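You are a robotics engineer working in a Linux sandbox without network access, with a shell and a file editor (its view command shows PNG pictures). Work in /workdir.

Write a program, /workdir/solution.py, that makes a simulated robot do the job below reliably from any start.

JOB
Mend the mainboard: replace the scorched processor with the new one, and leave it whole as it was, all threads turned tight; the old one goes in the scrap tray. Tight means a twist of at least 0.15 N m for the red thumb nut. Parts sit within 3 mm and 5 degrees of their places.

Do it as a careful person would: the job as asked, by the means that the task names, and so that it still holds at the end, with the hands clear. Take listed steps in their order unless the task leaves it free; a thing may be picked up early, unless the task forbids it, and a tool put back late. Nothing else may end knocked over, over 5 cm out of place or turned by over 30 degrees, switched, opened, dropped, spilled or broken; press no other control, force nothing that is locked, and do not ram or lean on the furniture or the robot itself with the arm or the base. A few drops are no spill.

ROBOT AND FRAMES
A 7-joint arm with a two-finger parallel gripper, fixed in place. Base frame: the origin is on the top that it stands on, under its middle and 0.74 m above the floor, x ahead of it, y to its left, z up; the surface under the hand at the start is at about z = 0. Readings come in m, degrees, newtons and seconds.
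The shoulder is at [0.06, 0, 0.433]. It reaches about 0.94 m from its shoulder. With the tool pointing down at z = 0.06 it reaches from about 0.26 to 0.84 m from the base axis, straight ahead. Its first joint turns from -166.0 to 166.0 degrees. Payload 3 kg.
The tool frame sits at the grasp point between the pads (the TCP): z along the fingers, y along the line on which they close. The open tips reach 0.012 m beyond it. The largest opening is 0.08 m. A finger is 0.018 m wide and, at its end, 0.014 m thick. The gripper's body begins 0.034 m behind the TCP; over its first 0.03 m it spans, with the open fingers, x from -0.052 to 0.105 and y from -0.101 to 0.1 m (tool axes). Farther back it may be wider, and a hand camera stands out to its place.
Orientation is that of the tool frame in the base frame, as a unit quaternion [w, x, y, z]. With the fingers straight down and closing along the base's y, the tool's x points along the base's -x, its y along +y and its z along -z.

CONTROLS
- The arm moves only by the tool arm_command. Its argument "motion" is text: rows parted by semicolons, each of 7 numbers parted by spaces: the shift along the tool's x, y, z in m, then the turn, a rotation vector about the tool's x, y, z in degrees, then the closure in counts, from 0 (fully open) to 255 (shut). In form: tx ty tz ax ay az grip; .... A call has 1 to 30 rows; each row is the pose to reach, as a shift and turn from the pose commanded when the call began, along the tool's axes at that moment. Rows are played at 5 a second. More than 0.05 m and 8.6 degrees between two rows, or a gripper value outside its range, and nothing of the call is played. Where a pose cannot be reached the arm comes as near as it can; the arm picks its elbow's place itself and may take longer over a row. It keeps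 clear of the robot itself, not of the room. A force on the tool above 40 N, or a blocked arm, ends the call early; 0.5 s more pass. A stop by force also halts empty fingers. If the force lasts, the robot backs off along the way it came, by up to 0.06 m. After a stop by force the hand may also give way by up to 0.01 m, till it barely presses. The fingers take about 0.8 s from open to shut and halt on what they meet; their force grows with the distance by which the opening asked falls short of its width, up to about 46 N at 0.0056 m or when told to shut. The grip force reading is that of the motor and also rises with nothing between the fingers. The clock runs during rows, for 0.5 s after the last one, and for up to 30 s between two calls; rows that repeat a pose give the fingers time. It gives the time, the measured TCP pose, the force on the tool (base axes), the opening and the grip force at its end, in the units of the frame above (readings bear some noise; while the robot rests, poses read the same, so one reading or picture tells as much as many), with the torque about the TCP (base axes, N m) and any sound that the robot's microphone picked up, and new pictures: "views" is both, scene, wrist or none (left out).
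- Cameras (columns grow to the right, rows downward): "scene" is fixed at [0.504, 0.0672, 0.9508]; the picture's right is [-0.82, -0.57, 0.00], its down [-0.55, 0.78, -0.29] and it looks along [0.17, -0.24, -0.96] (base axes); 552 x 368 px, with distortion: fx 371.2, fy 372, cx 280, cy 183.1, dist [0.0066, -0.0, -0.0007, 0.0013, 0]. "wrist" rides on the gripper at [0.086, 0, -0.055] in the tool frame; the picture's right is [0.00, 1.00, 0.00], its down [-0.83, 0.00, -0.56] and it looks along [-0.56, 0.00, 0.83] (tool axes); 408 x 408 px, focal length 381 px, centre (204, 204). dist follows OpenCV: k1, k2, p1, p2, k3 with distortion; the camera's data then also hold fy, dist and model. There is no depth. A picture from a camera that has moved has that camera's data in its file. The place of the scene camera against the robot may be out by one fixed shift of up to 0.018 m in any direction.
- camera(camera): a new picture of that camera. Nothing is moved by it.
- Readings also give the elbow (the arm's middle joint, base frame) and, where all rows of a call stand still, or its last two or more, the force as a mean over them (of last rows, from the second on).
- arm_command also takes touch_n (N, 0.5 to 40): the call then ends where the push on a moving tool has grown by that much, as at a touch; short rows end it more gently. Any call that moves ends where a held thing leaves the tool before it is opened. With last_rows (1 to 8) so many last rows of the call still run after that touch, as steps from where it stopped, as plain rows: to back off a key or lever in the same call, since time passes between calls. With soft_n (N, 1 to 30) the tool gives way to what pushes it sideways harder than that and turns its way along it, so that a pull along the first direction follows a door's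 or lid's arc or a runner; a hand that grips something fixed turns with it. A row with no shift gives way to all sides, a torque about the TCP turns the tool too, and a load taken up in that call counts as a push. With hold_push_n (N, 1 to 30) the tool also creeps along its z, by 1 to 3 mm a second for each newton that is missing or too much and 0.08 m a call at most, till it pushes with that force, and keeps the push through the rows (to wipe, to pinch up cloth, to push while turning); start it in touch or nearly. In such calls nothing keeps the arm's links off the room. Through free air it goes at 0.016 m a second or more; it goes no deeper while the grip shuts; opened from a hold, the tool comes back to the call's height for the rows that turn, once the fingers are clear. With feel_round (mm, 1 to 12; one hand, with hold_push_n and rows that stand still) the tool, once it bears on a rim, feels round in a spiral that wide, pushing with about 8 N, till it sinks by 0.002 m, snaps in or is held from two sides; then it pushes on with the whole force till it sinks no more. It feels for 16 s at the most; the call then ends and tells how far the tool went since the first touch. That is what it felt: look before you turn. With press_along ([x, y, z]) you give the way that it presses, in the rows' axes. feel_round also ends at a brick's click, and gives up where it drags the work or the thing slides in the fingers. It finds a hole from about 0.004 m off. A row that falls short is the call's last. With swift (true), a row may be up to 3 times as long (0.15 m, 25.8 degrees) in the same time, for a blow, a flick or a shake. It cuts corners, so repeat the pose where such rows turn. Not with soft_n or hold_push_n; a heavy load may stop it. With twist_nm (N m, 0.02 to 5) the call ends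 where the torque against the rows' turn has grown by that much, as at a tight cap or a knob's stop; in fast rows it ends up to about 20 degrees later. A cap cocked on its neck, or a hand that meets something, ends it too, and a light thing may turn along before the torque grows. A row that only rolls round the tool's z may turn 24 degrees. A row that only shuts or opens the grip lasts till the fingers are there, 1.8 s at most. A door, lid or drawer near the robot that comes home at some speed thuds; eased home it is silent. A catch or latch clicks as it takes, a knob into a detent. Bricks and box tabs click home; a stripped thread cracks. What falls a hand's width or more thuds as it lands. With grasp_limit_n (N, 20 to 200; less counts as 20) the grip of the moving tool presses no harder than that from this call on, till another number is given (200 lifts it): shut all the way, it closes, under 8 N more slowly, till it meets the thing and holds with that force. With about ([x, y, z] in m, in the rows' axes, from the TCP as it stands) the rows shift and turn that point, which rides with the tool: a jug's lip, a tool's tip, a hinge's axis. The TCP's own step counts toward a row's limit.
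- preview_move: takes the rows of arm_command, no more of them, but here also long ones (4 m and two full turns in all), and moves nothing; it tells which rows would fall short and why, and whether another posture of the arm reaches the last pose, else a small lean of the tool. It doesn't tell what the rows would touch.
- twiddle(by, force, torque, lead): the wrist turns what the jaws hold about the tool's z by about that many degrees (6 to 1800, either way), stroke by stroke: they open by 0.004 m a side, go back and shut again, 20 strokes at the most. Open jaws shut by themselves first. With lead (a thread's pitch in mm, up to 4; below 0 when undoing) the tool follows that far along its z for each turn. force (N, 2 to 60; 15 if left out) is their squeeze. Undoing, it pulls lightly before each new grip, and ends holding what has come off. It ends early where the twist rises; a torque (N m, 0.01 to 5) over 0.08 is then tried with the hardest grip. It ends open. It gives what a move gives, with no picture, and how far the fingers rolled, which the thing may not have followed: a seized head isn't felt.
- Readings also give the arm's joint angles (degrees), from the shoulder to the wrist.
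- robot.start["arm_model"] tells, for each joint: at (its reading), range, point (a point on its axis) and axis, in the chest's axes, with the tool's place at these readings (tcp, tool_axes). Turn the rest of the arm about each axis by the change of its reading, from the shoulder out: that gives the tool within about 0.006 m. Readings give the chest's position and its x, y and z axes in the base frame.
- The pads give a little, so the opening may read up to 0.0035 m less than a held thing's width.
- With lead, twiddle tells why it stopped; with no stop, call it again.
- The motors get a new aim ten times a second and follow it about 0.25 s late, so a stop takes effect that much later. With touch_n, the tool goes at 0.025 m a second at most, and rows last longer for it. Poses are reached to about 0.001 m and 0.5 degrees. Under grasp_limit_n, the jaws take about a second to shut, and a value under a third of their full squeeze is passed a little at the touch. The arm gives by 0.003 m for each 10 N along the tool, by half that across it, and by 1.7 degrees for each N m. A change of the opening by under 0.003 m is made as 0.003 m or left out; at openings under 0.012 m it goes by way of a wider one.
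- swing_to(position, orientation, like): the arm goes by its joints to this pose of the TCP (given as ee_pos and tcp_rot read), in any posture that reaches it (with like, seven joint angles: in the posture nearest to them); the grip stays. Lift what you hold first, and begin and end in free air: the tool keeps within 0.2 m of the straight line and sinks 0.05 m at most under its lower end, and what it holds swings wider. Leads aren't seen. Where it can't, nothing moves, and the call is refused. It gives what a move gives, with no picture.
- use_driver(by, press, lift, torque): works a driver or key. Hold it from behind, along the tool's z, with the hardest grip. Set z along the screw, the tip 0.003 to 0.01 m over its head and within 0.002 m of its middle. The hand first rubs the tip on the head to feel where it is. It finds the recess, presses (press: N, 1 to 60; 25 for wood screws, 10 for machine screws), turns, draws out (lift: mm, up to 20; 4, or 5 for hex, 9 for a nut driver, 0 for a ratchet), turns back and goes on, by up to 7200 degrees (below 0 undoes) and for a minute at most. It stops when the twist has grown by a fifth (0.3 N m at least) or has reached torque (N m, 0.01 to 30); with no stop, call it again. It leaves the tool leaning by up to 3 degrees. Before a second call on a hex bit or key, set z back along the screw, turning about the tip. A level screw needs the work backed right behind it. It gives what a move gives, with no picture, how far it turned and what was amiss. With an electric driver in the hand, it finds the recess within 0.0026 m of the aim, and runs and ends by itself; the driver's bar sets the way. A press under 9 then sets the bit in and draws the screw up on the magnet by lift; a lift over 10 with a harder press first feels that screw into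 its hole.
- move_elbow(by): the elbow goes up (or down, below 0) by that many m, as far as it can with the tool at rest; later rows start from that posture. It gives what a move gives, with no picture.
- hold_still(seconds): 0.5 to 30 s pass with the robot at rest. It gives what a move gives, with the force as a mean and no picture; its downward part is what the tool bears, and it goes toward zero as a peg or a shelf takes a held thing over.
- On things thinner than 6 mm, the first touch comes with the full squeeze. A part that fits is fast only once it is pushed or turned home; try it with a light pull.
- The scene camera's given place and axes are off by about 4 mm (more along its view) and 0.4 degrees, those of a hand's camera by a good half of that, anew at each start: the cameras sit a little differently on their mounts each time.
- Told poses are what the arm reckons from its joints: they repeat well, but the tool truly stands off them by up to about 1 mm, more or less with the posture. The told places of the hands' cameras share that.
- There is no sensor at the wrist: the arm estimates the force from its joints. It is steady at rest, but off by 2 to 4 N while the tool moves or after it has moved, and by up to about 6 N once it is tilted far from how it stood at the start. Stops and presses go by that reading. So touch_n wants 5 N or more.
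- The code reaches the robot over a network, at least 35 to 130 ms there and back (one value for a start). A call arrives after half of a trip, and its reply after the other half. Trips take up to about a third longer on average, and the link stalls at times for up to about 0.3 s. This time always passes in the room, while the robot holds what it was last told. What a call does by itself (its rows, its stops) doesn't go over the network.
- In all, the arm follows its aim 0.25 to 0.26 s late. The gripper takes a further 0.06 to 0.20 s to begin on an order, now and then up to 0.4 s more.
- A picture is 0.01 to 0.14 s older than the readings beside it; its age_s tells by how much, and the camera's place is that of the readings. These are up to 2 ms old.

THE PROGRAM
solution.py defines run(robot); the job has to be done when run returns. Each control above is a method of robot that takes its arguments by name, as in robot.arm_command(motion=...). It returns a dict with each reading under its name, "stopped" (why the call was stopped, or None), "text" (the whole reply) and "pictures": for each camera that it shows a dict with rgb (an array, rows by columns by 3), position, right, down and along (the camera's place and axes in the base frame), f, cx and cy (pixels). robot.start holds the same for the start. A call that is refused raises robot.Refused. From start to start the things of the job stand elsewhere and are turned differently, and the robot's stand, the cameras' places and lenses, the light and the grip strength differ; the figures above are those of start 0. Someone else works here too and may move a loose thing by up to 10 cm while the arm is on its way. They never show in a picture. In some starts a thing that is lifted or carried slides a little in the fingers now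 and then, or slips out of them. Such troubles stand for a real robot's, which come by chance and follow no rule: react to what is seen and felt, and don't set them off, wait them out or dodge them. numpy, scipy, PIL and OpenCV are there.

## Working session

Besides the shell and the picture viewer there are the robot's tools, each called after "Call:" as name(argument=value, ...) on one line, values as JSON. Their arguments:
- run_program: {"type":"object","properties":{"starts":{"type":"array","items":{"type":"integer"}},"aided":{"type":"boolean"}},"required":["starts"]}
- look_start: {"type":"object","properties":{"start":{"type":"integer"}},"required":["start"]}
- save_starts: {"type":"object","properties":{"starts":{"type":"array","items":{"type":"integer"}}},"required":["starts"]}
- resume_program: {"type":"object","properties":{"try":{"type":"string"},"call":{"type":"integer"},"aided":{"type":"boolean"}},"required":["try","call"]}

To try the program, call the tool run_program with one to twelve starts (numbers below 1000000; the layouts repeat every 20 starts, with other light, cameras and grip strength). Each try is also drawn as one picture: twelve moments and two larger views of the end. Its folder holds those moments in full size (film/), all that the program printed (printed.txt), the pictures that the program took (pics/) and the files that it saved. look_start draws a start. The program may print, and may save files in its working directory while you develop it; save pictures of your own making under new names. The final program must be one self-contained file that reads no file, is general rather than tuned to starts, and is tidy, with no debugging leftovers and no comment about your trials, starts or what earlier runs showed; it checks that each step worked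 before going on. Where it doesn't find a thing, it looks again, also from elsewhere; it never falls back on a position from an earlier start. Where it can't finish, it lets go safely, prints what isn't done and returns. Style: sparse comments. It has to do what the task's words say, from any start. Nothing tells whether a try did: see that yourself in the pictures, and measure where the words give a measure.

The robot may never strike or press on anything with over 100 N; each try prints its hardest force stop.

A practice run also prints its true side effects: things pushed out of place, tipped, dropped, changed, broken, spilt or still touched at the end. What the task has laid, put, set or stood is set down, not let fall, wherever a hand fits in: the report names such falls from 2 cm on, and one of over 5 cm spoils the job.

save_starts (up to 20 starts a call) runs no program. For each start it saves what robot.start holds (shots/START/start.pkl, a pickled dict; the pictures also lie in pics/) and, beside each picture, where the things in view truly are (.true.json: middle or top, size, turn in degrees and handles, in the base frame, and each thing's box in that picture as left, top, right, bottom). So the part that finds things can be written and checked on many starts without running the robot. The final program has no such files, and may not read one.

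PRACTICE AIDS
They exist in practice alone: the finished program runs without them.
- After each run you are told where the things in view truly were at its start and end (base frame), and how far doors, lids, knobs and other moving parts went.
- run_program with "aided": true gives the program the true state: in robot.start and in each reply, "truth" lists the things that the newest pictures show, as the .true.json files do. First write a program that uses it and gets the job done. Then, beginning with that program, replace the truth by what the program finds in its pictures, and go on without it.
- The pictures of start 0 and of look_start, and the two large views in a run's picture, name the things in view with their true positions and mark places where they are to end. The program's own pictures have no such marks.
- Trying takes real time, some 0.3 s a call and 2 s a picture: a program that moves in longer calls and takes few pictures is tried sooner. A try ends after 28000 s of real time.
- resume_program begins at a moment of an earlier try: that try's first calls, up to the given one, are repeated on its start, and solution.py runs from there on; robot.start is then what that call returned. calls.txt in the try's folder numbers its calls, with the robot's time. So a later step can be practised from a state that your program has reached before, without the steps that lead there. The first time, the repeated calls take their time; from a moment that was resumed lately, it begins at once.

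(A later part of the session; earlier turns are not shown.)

View /workdir/pics/scenes0.png

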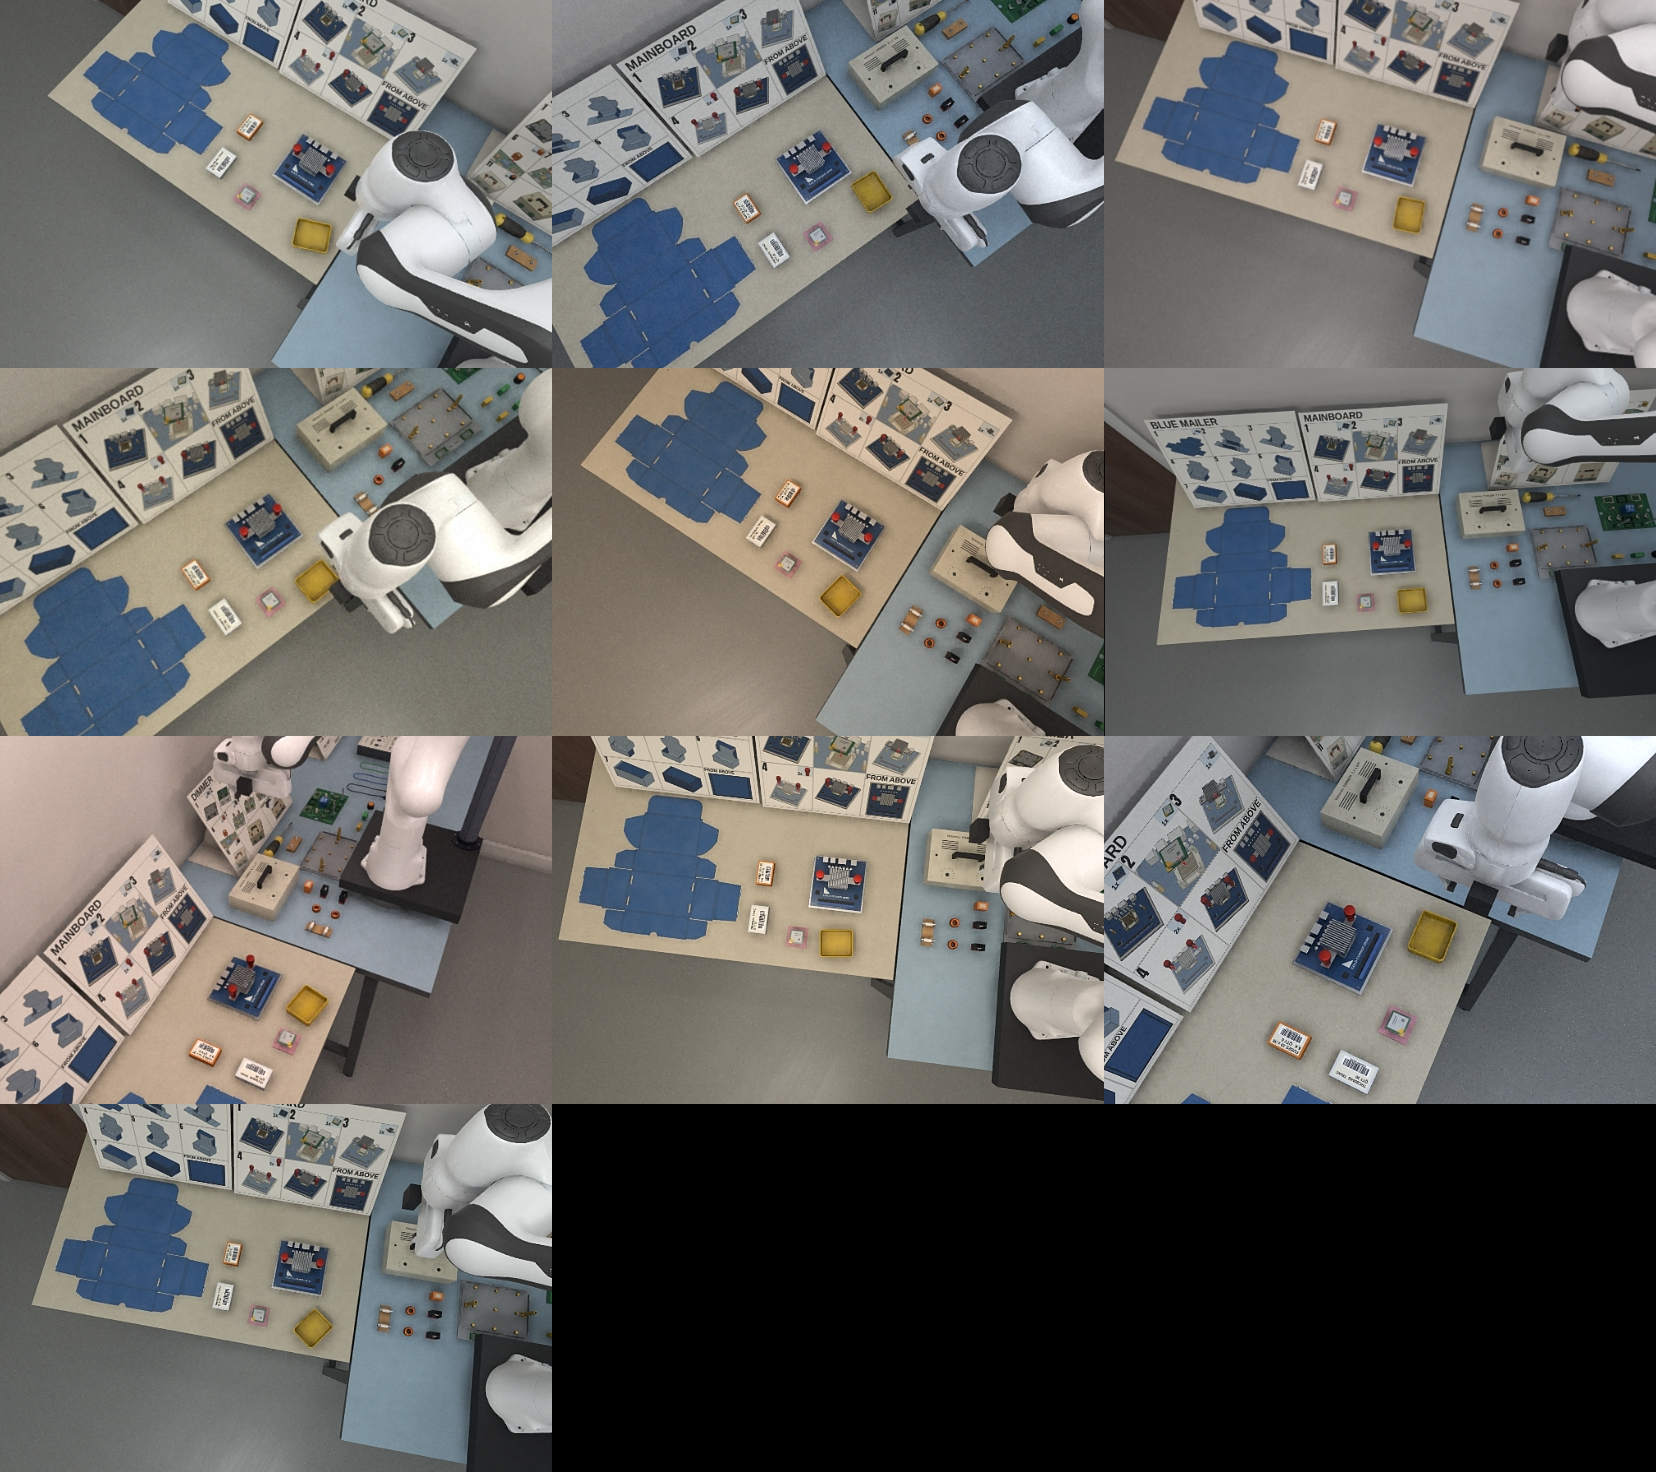

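View /workdir/pics/scenes1.png

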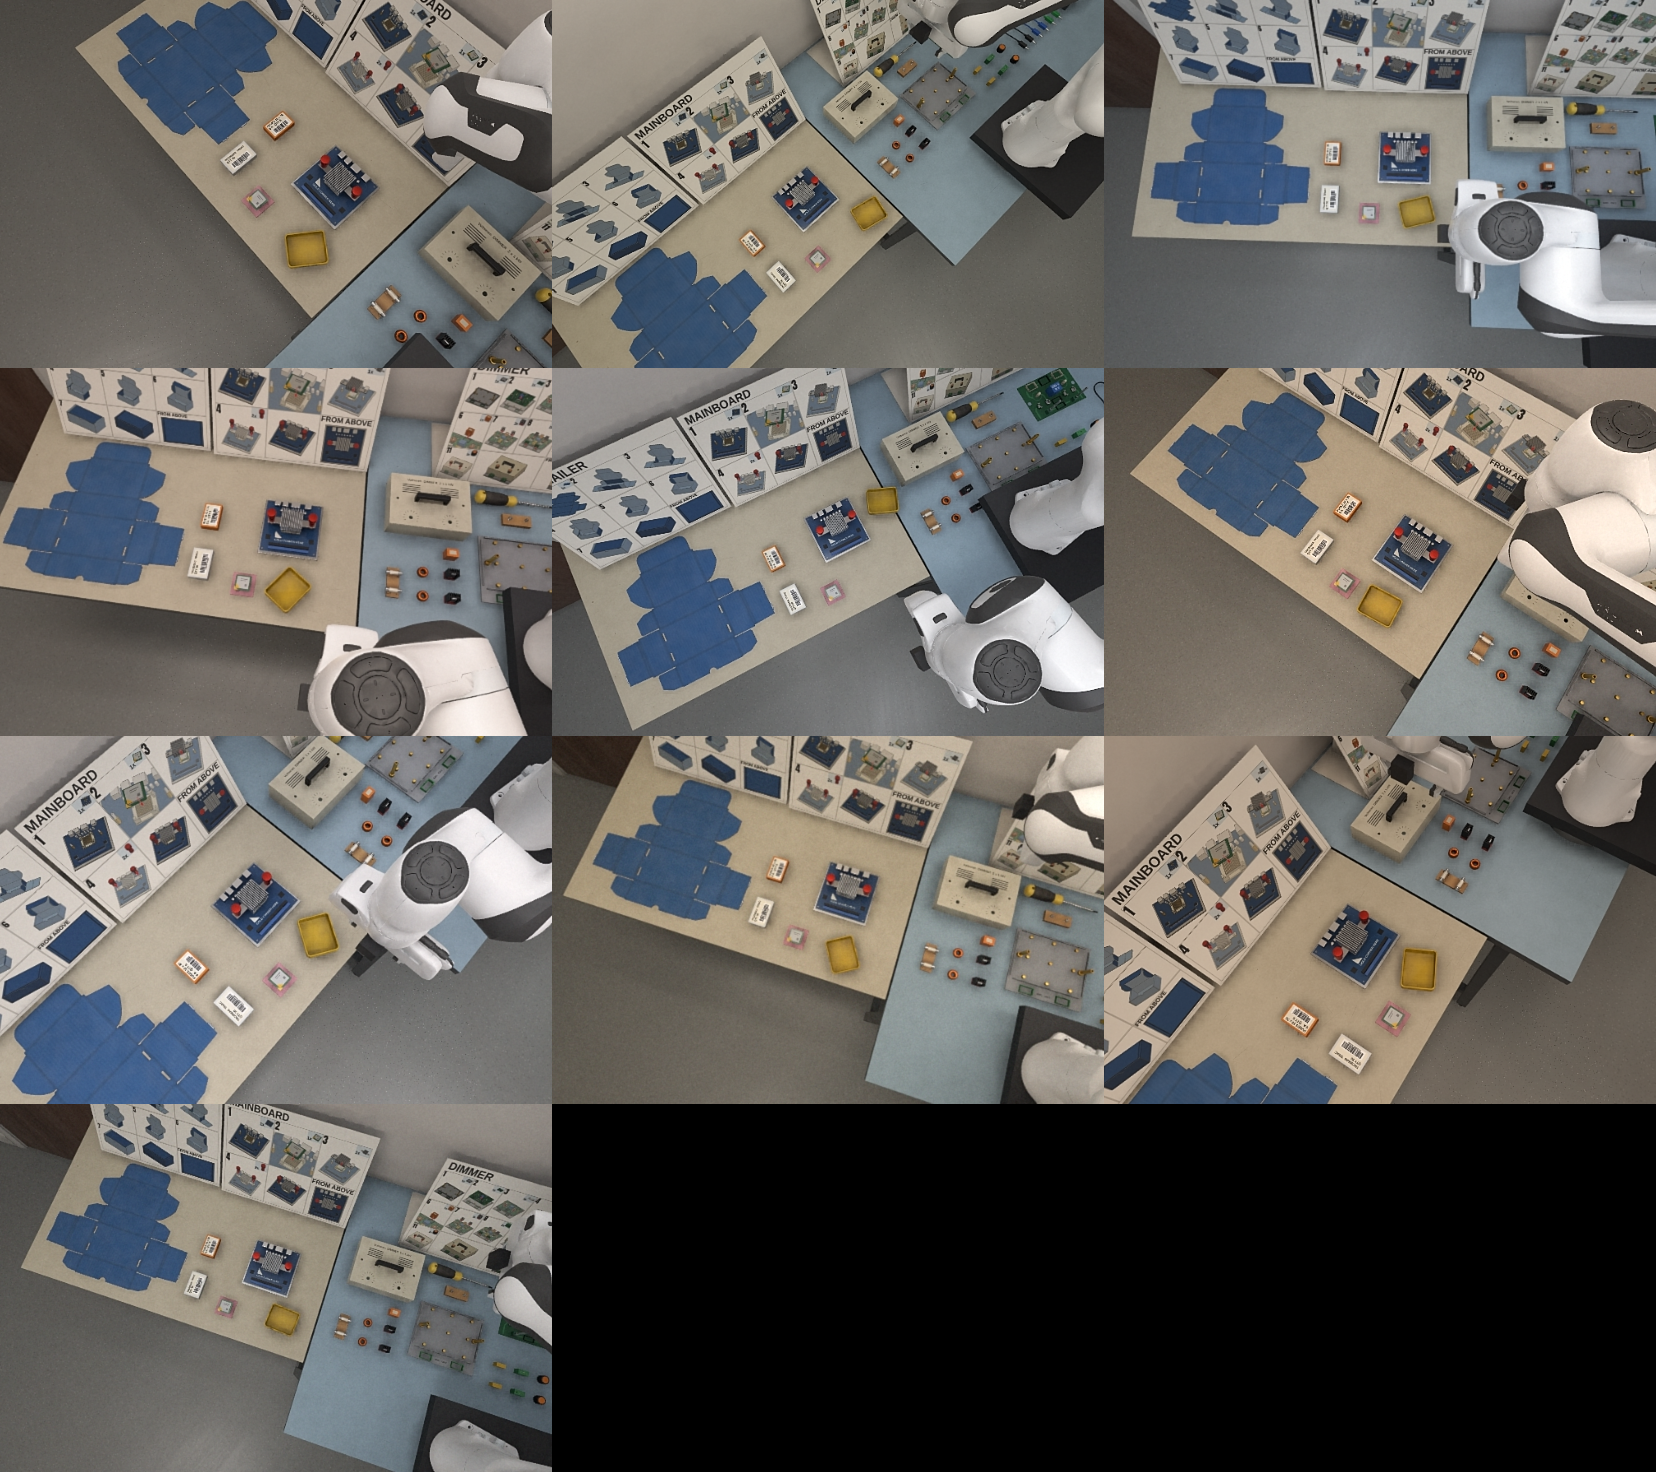

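View /workdir/pics/wrists.png

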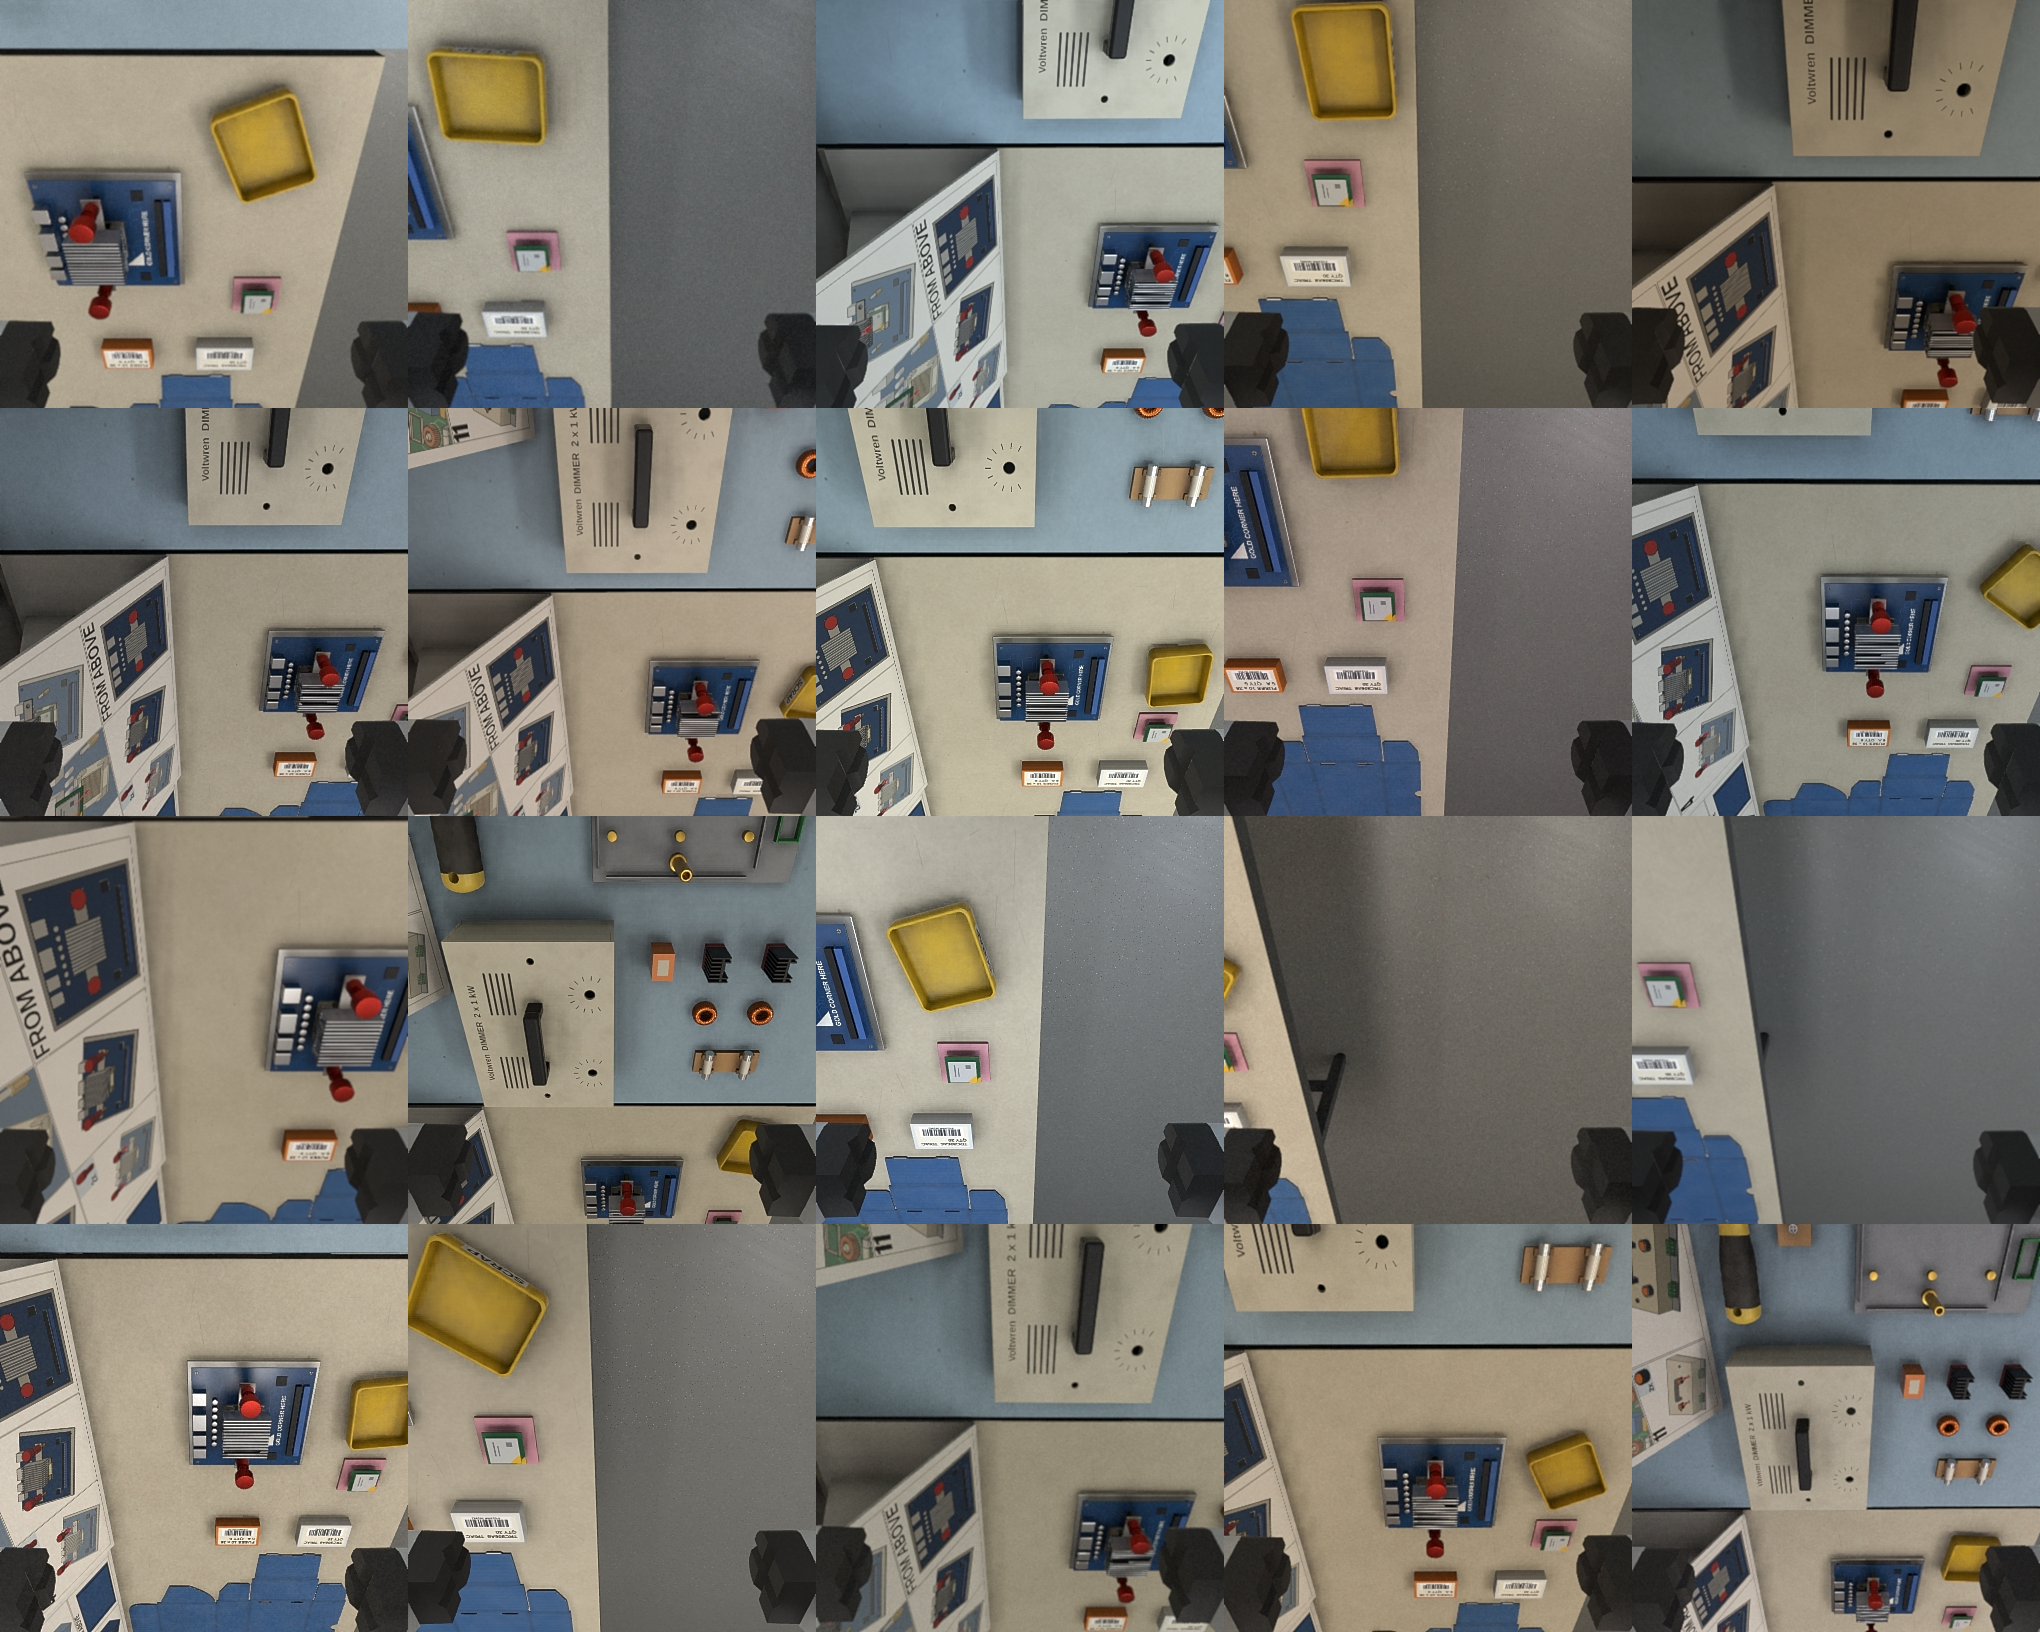

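```bash
cd /workdir; mkdir -p dev; cat > dev/base.py <<'E'
import numpy as np, cv2, json
from scipy.spatial.transform import Rotation as Rot

def qmat(q): return Rot.from_quat([q[1],q[2],q[3],q[0]]).as_matrix()
DOWN=np.diag([-1.,1,-1])
def down(yaw=0,pitch=0):
    return Rot.from_euler('z',yaw,degrees=True).as_matrix()@Rot.from_euler('y',pitch,degrees=True).as_matrix()@DOWN
def counts(w): return int(np.clip(round(255*(1-w/0.08)),0,255))
class Arm:
    def __init__(s,robot,grip=0):
        s.r=robot; s.last=robot.start; s.grip=grip
    @property
    def p(s): return np.array(s.last['ee_pos'])
    @property
    def R(s): return qmat(s.last['tcp_rot'])
    def note(s,r,tag=''):
        s.last=r
        print('--',tag,'|',' | '.join(l for l in r['text'].split('\n') if not l.startswith(('chest','elbow','truth'))))
        return r
    def rows(s,p,R,step=0.04,turn=7,n=None):
        d=s.R.T@(np.array(p)-s.p); a=Rot.from_matrix(s.R.T@R).as_rotvec(degrees=True)
        n=n or max(1,int(np.ceil(max(np.linalg.norm(d)/step,np.linalg.norm(a)/turn))))
        return [list(d*k/n)+list(a*k/n)+[s.grip] for k in range(1,n+1)]
    def play(s,rows,tag='',**k):
        m='; '.join(' '.join(f'{v:.5f}' for v in r[:6])+f' {int(r[6])}' for r in rows)
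        return s.note(s.r.arm_command(motion=m,**k),tag)
    def go(s,p,R=None,step=0.04,**k):
        R=s.R if R is None else R
        while True:
            rows=s.rows(p,R,step)
            if len(rows)<=30: return s.play(rows,f'go {np.round(p,4)}',**k)
            s.play(rows[:30])
    def jaws(s,w,**k):
        s.grip=counts(w); return s.play([[0]*6+[s.grip]],f'jaws {w}',**k)
    def pic(s,c='wrist'):
        r=s.r.camera(camera=c); s.truth=r.get('truth'); return r['pictures'][c]
    def look(s,target,dist,R):
        cam=np.array([0.086,0,-0.055]); al=np.array([-0.5628,0,0.8265])
        p=np.array(target)-R@(cam+al*dist)
        s.go(p,R); return s.pic()
def show(tr,names=('processor','finned cooler','red thumb nut','scorched processor','mainboard','chip stand')):
    if isinstance(tr,dict): tr=tr.get('things',tr)
    for t in tr or []:
        if t['name'] in names: print('    T',t)
E
cat dev/base.py > solution.py; cat >> solution.py <<'E'
def run(robot):
    a=Arm(robot)
    print(robot.start.keys()); print(robot.start.get('truth'))
    B=np.array([0.53,-0.253,0.03])
    a.go([0.5,-0.2,0.3],down())
    a.look(B,0.25,down(0,34))
    a.look(B,0.2,down(0,0))
    a.look(B,0.2,down(-90,0))
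    a.look(B,0.2,down(-90,-30))
    a.look([0.625,-0.085,0.018],0.17,down(-90,-25))
    a.look([0.625,-0.085,0.018],0.15,down(0,0))
    a.go([0.55,-0.25,0.25],down(-90))
    for z,y in((0.17,-0.52),(0.06,-0.46)):
        for x in (0.66,0.54,0.42):
            a.look([x,y,z],0.22,down(-90,-20))
    a.go([0.55,-0.25,0.25],down(-90))
E
```

```text
(no output)
```

Call:
run_program(starts=[14], aided=true)

```text
start 14: the program ran to its end; ended at 32 s after 27 calls; force stops 0; side effects: none; picture: runs/003_start14/film.png
truly, at the start (base frame, m): processor middle [0.625, -0.085, 0.018], turned 180.0 degrees; finned cooler middle [0.53, -0.253, 0.04], turned -180.0 degrees; red thumb nut middle [0.58, -0.253, 0.051], turned -180.0 degrees; red thumb nut middle [0.48, -0.253, 0.051], turned -180.0 degrees; scrap tray top [0.371, -0.26, 0.004], turned -21.0 degrees; chip stand middle [0.625, -0.085, 0.008], turned 180.0 degrees; white triac carton middle [0.735, -0.12, 0.009], turned -90.0 degrees; cartridge fuse middle [0.27, -0.119, 0.011], turned -180.0 degrees
truly, at the end (base frame, m): processor middle [0.625, -0.085, 0.018], turned 180.0 degrees; finned cooler middle [0.53, -0.253, 0.04], turned -180.0 degrees; red thumb nut middle [0.58, -0.253, 0.051], turned -180.0 degrees; red thumb nut middle [0.48, -0.253, 0.051], turned -180.0 degrees; mainboard middle [0.53, -0.245, 0.02], turned -180.0 degrees; scrap tray middle [0.371, -0.26, 0.011], turned -21.0 degrees; orange fuse carton middle [0.735, -0.25, 0.009], turned -90.0 degrees; chip stand middle [0.625, -0.085, 0.008], turned 180.0 degrees; leaflet middle [0.56, -0.539, 0.133], turned 180.0 degrees; white triac carton middle [0.735, -0.12, 0.009], turned -90.0 degrees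; blue mailer right inner wall middle [0.829, -0.159, 0.002], turned to 0.0 degrees (shut 90.0, open 0.0); blue mailer right wall top middle [0.862, -0.159, 0.002], turned to 0.0 degrees (shut 90.0, open 0.0); dimmer cover middle [0.197, -0.345, 0.041], turned 180.0 degrees; blue mailer right back ear middle [0.905, -0.245, 0.002], turned to 0.0 degrees (shut 90.0, open 0.0); blue mailer right outer wall middle [0.896, -0.159, 0.002], turned to -0.0 degrees (shut 90.0, open 0.0); blue mailer right lid wing middle [0.916, -0.332, 0.002], turned to 0.0 degrees (shut 90.0, open 0.0)
truly, parts that move: blue mailer right inner wall turns from 90 (shut) to 0 (open) degrees: 0 at the start, 0 to 0 on the way, 0 at the end; blue mailer right wall top turns from 90 (shut) to 0 (open) degrees: 0 at the start, 0 to 0 on the way, 0 at the end; blue mailer right front ear turns from 90 (shut) to 0 (open) degrees: -0 at the start, -0 to -0 on the way, -0 at the end; blue mailer right outer wall turns from 90 (shut) to 0 (open) degrees: -0 at the start, -0 to -0 on the way, -0 at the end; blue mailer right back ear turns from 90 (shut) to 0 (open) degrees: 0 at the start, 0 to 0 on the way, 0 at the end; blue mailer right lid wing turns from 90 (shut) to 0 (open) degrees: 0 at the start, 0 to 0 on the way, 0 at the end
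0.04, -0.19, -0.2] | width: 0.08 | gripper_force: 0.0 | joint angles: [0.1, 17.6, -26.9, 127.2, 13.1, 37.6, 54.3] | joints allow a turn about the tool's z of: [90.0, -280.0]
-- go [ 0.66   -0.4411  0.2762] | time: 22.5 | ee_pos: [0.6609, -0.4401, 0.2753] | tcp_rot: [0.121, 0.697, 0.696, -0.122] | force: [0.5, -0.4, 0.4] | torque: [0.24, -0.05, 0.03] | width: 0.08 | gripper_force: 0.1 | joint angles: [-7.4, 44.6, -32.8, 88.0, 7.8, 42.3, 54.7] | joints allow a turn about the tool's z of: [80.0, -290.0]
-- go [ 0.54   -0.4411  0.2762] | time: 23.9 | ee_pos: [0.5392, -0.4414, 0.2768] | tcp_rot: [0.123, 0.694, 0.699, -0.123] | force: [0.9, 0.5, 0.5] | torque: [0.19, 0.03, 0.03] | width: 0.08 | gripper_force: 0.1 | joint angles: [-4.1, 29.7, -38.2, 114.6, 3.8, 28.9, 50.1] | joints allow a turn about the tool's z of: [100.0, -290.0]
-- go [ 0.42   -0.4411  0.2762] | time: 25.1 | ee_pos: [0.4206, -0.4403, 0.2763] | tcp_rot: [0.124, 0.697, 0.696, -0.124] | force: [1.3, 0.5, 1.5] | torque: [0.01, 0.04, -0.06] | width: 0.08 | gripper_force: 0.1 | joint angles: [-1.6, 17.9, -46.9, 133.8, -3.2, 19.1, 47.6] | joints allow a turn about the tool's z of: [120.0, -280.0]
-- go [ 0.66   -0.3811  0.1662] | time: 27.1 | ee_pos: [0.6601, -0.3819, 0.1657] | tcp_rot: [0.122, 0.698, 0.694, -0.126] | force: [-0.8, -0.3, 1.3] | torque: [0.04, -0.03, 0.02] | width: 0.08 | gripper_force: 0.1 | joint angles: [-3.3, 51.1, -30.5, 95.0, 8.7, 30.9, 61.1] | joints allow a turn about the tool's z of: [80.0, -300.0]
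-- go [ 0.54   -0.3811  0.1662] | time: 28.7 | ee_pos: [0.5398, -0.3821, 0.1662] | tcp_rot: [0.122, 0.695, 0.698, -0.119] | force: [0.5, 0.1, 1.8] | torque: [0.24, -0.05, -0.02] | width: 0.08 | gripper_force: 0.0 | joint angles: [-2.8, 38.5, -32.4, 120.7, 8.1, 15.8, 54.5] | joints allow a turn about the tool's z of: [100.0, -310.0]
-- go [ 0.42   -0.3811  0.1662] | time: 30.0 | ee_pos: [0.42, -0.3805, 0.1667] | tcp_rot: [0.125, 0.695, 0.697, -0.123] | force: [0.0, -0.2, 0.7] | torque: [0.24, -0.13, -0.05] | width: 0.08 | gripper_force: 0.0 | joint angles: [-4.9, 29.6, -35.6, 140.0, 6.7, 3.2, 48.2] | joints allow a turn about the tool's z of: [120.0, -310.0]
-- go [ 0.55 -0.25  0.25] | time: 31.9 | ee_pos: [0.5508, -0.2505, 0.2498] | tcp_rot: [-0.003, 0.709, 0.705, -0.002] | force: [-0.3, 0.2, 0.6] | torque: [0.15, -0.05, -0.13] | width: 0.08 | gripper_force: 0.0 | joint angles: [1.8, 18.5, -28.7, 126.4, 14.0, 38.6, 53.5] | joints allow a turn about the tool's z of: [90.0, -280.0]
```

```bash
cd /workdir; ls runs/003_start14 runs/003_start14/pics; cut -c1-400 runs/003_start14/printed.txt | head -14; head -5 runs/003_start14/calls.txt | cut -c1-300; cat > dev/mont.py <<'E'
import sys,glob
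from PIL import Image,ImageDraw
out,cols,scale=sys.argv[1],int(sys.argv[2]),float(sys.argv[3]); fs=sys.argv[4:]
ims=[Image.open(f).convert('RGB') for f in fs]
ims=[i.resize((int(i.width*scale),int(i.height*scale)),Image.BICUBIC) for i in ims]
w=max(i.width for i in ims);h=max(i.height for i in ims)
W=Image.new('RGB',(w*cols,h*((len(ims)+cols-1)//cols)))
for k,(i,f) in enumerate(zip(ims,fs)):
    ImageDraw.Draw(i).text((3,3),f.split('/')[-1][:-4],fill=(255,0,255)); W.paste(i,(w*(k%cols),h*(k//cols)))
W.save(out)
E
python3 dev/mont.py pics/m.png 3 1.5 $(ls runs/003_start14/pics/*wrist.png | sed -n 2,7p);python3 dev/mont.py pics/m2.png 3 1.3 $(ls runs/003_start14/pics/*wrist.png | sed -n 8,13p)
```

```text
runs/003_start14:
calls.txt
film
film.png
pics
printed.txt
solution.py

runs/003_start14/pics:
000_scene.json
000_scene.png
000_wrist.json
000_wrist.png
003_wrist.json
003_wrist.png
006_wrist.json
006_wrist.png
008_wrist.json
008_wrist.png
011_wrist.json
011_wrist.png
013_wrist.json
013_wrist.png
015_wrist.json
015_wrist.png
020_wrist.json
020_wrist.png
022_wrist.json
022_wrist.png
024_wrist.json
024_wrist.png
026_wrist.json
026_wrist.png
029_wrist.json
029_wrist.png
031_wrist.json
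031_wrist.png
dict_keys(['stopped', 'text', 'time', 'ee_pos', 'tcp_rot', 'force', 'torque', 'width', 'gripper_force', 'joint angles', 'elbow', 'chest position', 'chest axes', 'truth', 'pictures', 'arm_model'])
[{'name': 'processor', 'centre': [0.625, -0.085, 0.018], 'size': [0.038, 0.038, 0.005], 'yaw': 180.0, 'tilt': 0, 'foot_top_z': [0.015, 0.02]}, {'name': 'finned cooler', 'centre': [0.53, -0.253, 0.04], 'size': [0.12, 0.052, 0.027], 'yaw': -180.0, 'tilt': 0, 'foot_top_z': [0.027, 0.054]}, {'name': 'red thumb nut', 'centre': [0.58, -0.253, 0.051], 'size': [0.022, 0.022, 0.038], 'yaw': -180.0, 'tilt':
-- go [ 0.5 -0.2  0.3] | time: 2.9 | ee_pos: [0.5002, -0.199, 0.3005] | tcp_rot: [0.0, -0.001, 1.0, -0.001] | force: [0.5, 1.0, 0.8] | torque: [0.07, -0.02, -0.09] | width: 0.08 | gripper_force: 0.1 | joint angles: [-7.2, 0.5, -17.1, 139.6, 0.2, 39.9, -24.5] | joints allow a turn about the tool's z of: [140.0, -180.0]
-- go [ 0.5694 -0.253   0.1863] | time: 4.6 | ee_pos: [0.5694, -0.2527, 0.1859] | tcp_rot: [-0.292, 0.001, 0.957, 0.003] | force: [-0.3, -0.3, 1.1] | torque: [0.22, -0.17, -0.21] | width: 0.08 | gripper_force: 0.0 | joint angles: [-9.0, 42.2, -16.0, 94.1, -2.2, 76.3, -22.8] | joints allow a turn about the tool's z of: [170.0, -200.0]
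-- go [ 0.5034 -0.253   0.1403] | time: 6.2 | ee_pos: [0.5035, -0.2545, 0.1411] | tcp_rot: [-0.001, -0.003, 1.0, -0.002] | force: [0.8, 1.2, 1.4] | torque: [0.11, -0.08, 0.08] | width: 0.08 | gripper_force: 0.1 | joint angles: [-19.4, 26.6, -8.9, 133.5, 10.7, 20.5, -37.7] | joints allow a turn about the tool's z of: [190.0, -220.0]
-- go [ 0.53   -0.2264  0.1403] | time: 9.4 | ee_pos: [0.5296, -0.2262, 0.1396] | tcp_rot: [-0.001, 0.71, 0.704, 0.001] | force: [-0.9, 0.5, 0.4] | torque: [0.06, -0.16, 0.02] | width: 0.08 | gripper_force: 0.1 | joint angles: [2.4, 30.8, -24.6, 130.0, 31.1, 24.8, 42.7] | joints allow a turn about the tool's z of: [100.0, -310.0]
-- go [ 0.53   -0.1748  0.1122] | time: 11.8 | ee_pos: [0.5297, -0.1761, 0.1124] | tcp_rot: [0.184, 0.68, 0.686, -0.182] | force: [1.0, 0.6, 1.2] | torque: [0.13, -0.03, 0.01] | width: 0.08 | gripper_force: 0.1 | joint angles: [41.3, 49.6, -45.9, 136.5, 23.7, 8.3, 72.6] | joints allow a turn about the tool's z of: [80.0, -350.0]
-- go [ 0.625  -0.0401  0.0914] | time: 13.4 | ee_pos: [0.6259, -0.04, 0.0906] | tcp_rot: [0.155, 0.691, 0.689, -0.156] | force: [0.0, -1.1, 1.3] | torque: [0.2, -0.05, 0.06] | width: 0.08 | gripper_force: 0.1 | joint angles: [47.9, 55.9, -43.4, 117.6, 24.6, 26.1, 84.3] | joints allow a turn about the tool's z of: [50.0, -350.0]
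-- go [ 0.6266 -0.085   0.087 ] | time: 16.8 | ee_pos: [0.6259, -0.0852, 0.0863] | tcp_rot: [0.001, -0.002, 1.0, 0.002] | force: [-1.2, 1.1, 1.4] | torque: [-0.01, -0.15, 0.11] | width: 0.08 | gripper_force: 0.1 | joint angles: [-6.9, 40.3, -1.4, 118.3, 3.2, 21.4, -11.2] | joints allow a turn about the tool's z of: [170.0, -240.0]
-- go [ 0.55 -0.25  0.25] | time: 20.0 | ee_pos: [0.5498, -0.2496, 0.2508] | tcp_rot: [0.001, 0.71, 0.705, 0.001] | force: [-0.1, 1.3, -0.2] | torque: [0.04, -0.19, -0.2] | width: 0.08 | gripper_force: 0.0 | joint angles: [0.1, 17.6, -26.9, 127.2, 13.1, 37.6, 54.3] | joints allow a turn about the tool's z of: [90.0, -280.0]
-- go [ 0.66   -0.4411  0.2762] | time: 22.5 | ee_pos: [0.6609, -0.4401, 0.2753] | tcp_rot: [0.121, 0.697, 0.696, -0.122] | force: [0.5, -0.4, 0.4] | torque: [0.24, -0.05, 0.03] | width: 0.08 | gripper_force: 0.1 | joint angles: [-7.4, 44.6, -32.8, 88.0, 7.8, 42.3, 54.7] | joints allow a turn about the tool's z of: [80.0, -290.0]
-- go [ 0.54   -0.4411  0.2762] | time: 23.9 | ee_pos: [0.5392, -0.4414, 0.2768] | tcp_rot: [0.123, 0.694, 0.699, -0.123] | force: [0.9, 0.5, 0.5] | torque: [0.19, 0.03, 0.03] | width: 0.08 | gripper_force: 0.1 | joint angles: [-4.1, 29.7, -38.2, 114.6, 3.8, 28.9, 50.1] | joints allow a turn about the tool's z of: [100.0, -290.0]
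-- go [ 0.42   -0.4411  0.2762] | time: 25.1 | ee_pos: [0.4206, -0.4403, 0.2763] | tcp_rot: [0.124, 0.697, 0.696, -0.124] | force: [1.3, 0.5, 1.5] | torque: [0.01, 0.04, -0.06] | width: 0.08 | gripper_force: 0.1 | joint angles: [-1.6, 17.9, -46.9, 133.8, -3.2, 19.1, 47.6] | joints allow a turn about the tool's z of: [120.0, -280.0]
-- go [ 0.66   -0.3811  0.1662] | time: 27.1 | ee_pos: [0.6601, -0.3819, 0.1657] | tcp_rot: [0.122, 0.698, 0.694, -0.126] | force: [-0.8, -0.3, 1.3] | torque: [0.04, -0.03, 0.02] | width: 0.08 | gripper_force: 0.1 | joint angles: [-3.3, 51.1, -30.5, 95.0, 8.7, 30.9, 61.1] | joints allow a turn about the tool's z of: [80.0, -300.0]
1 2.9 s arm_command
2 4.6 s arm_command
3 4.7 s camera
4 6.2 s arm_command
5 6.3 s camera
```

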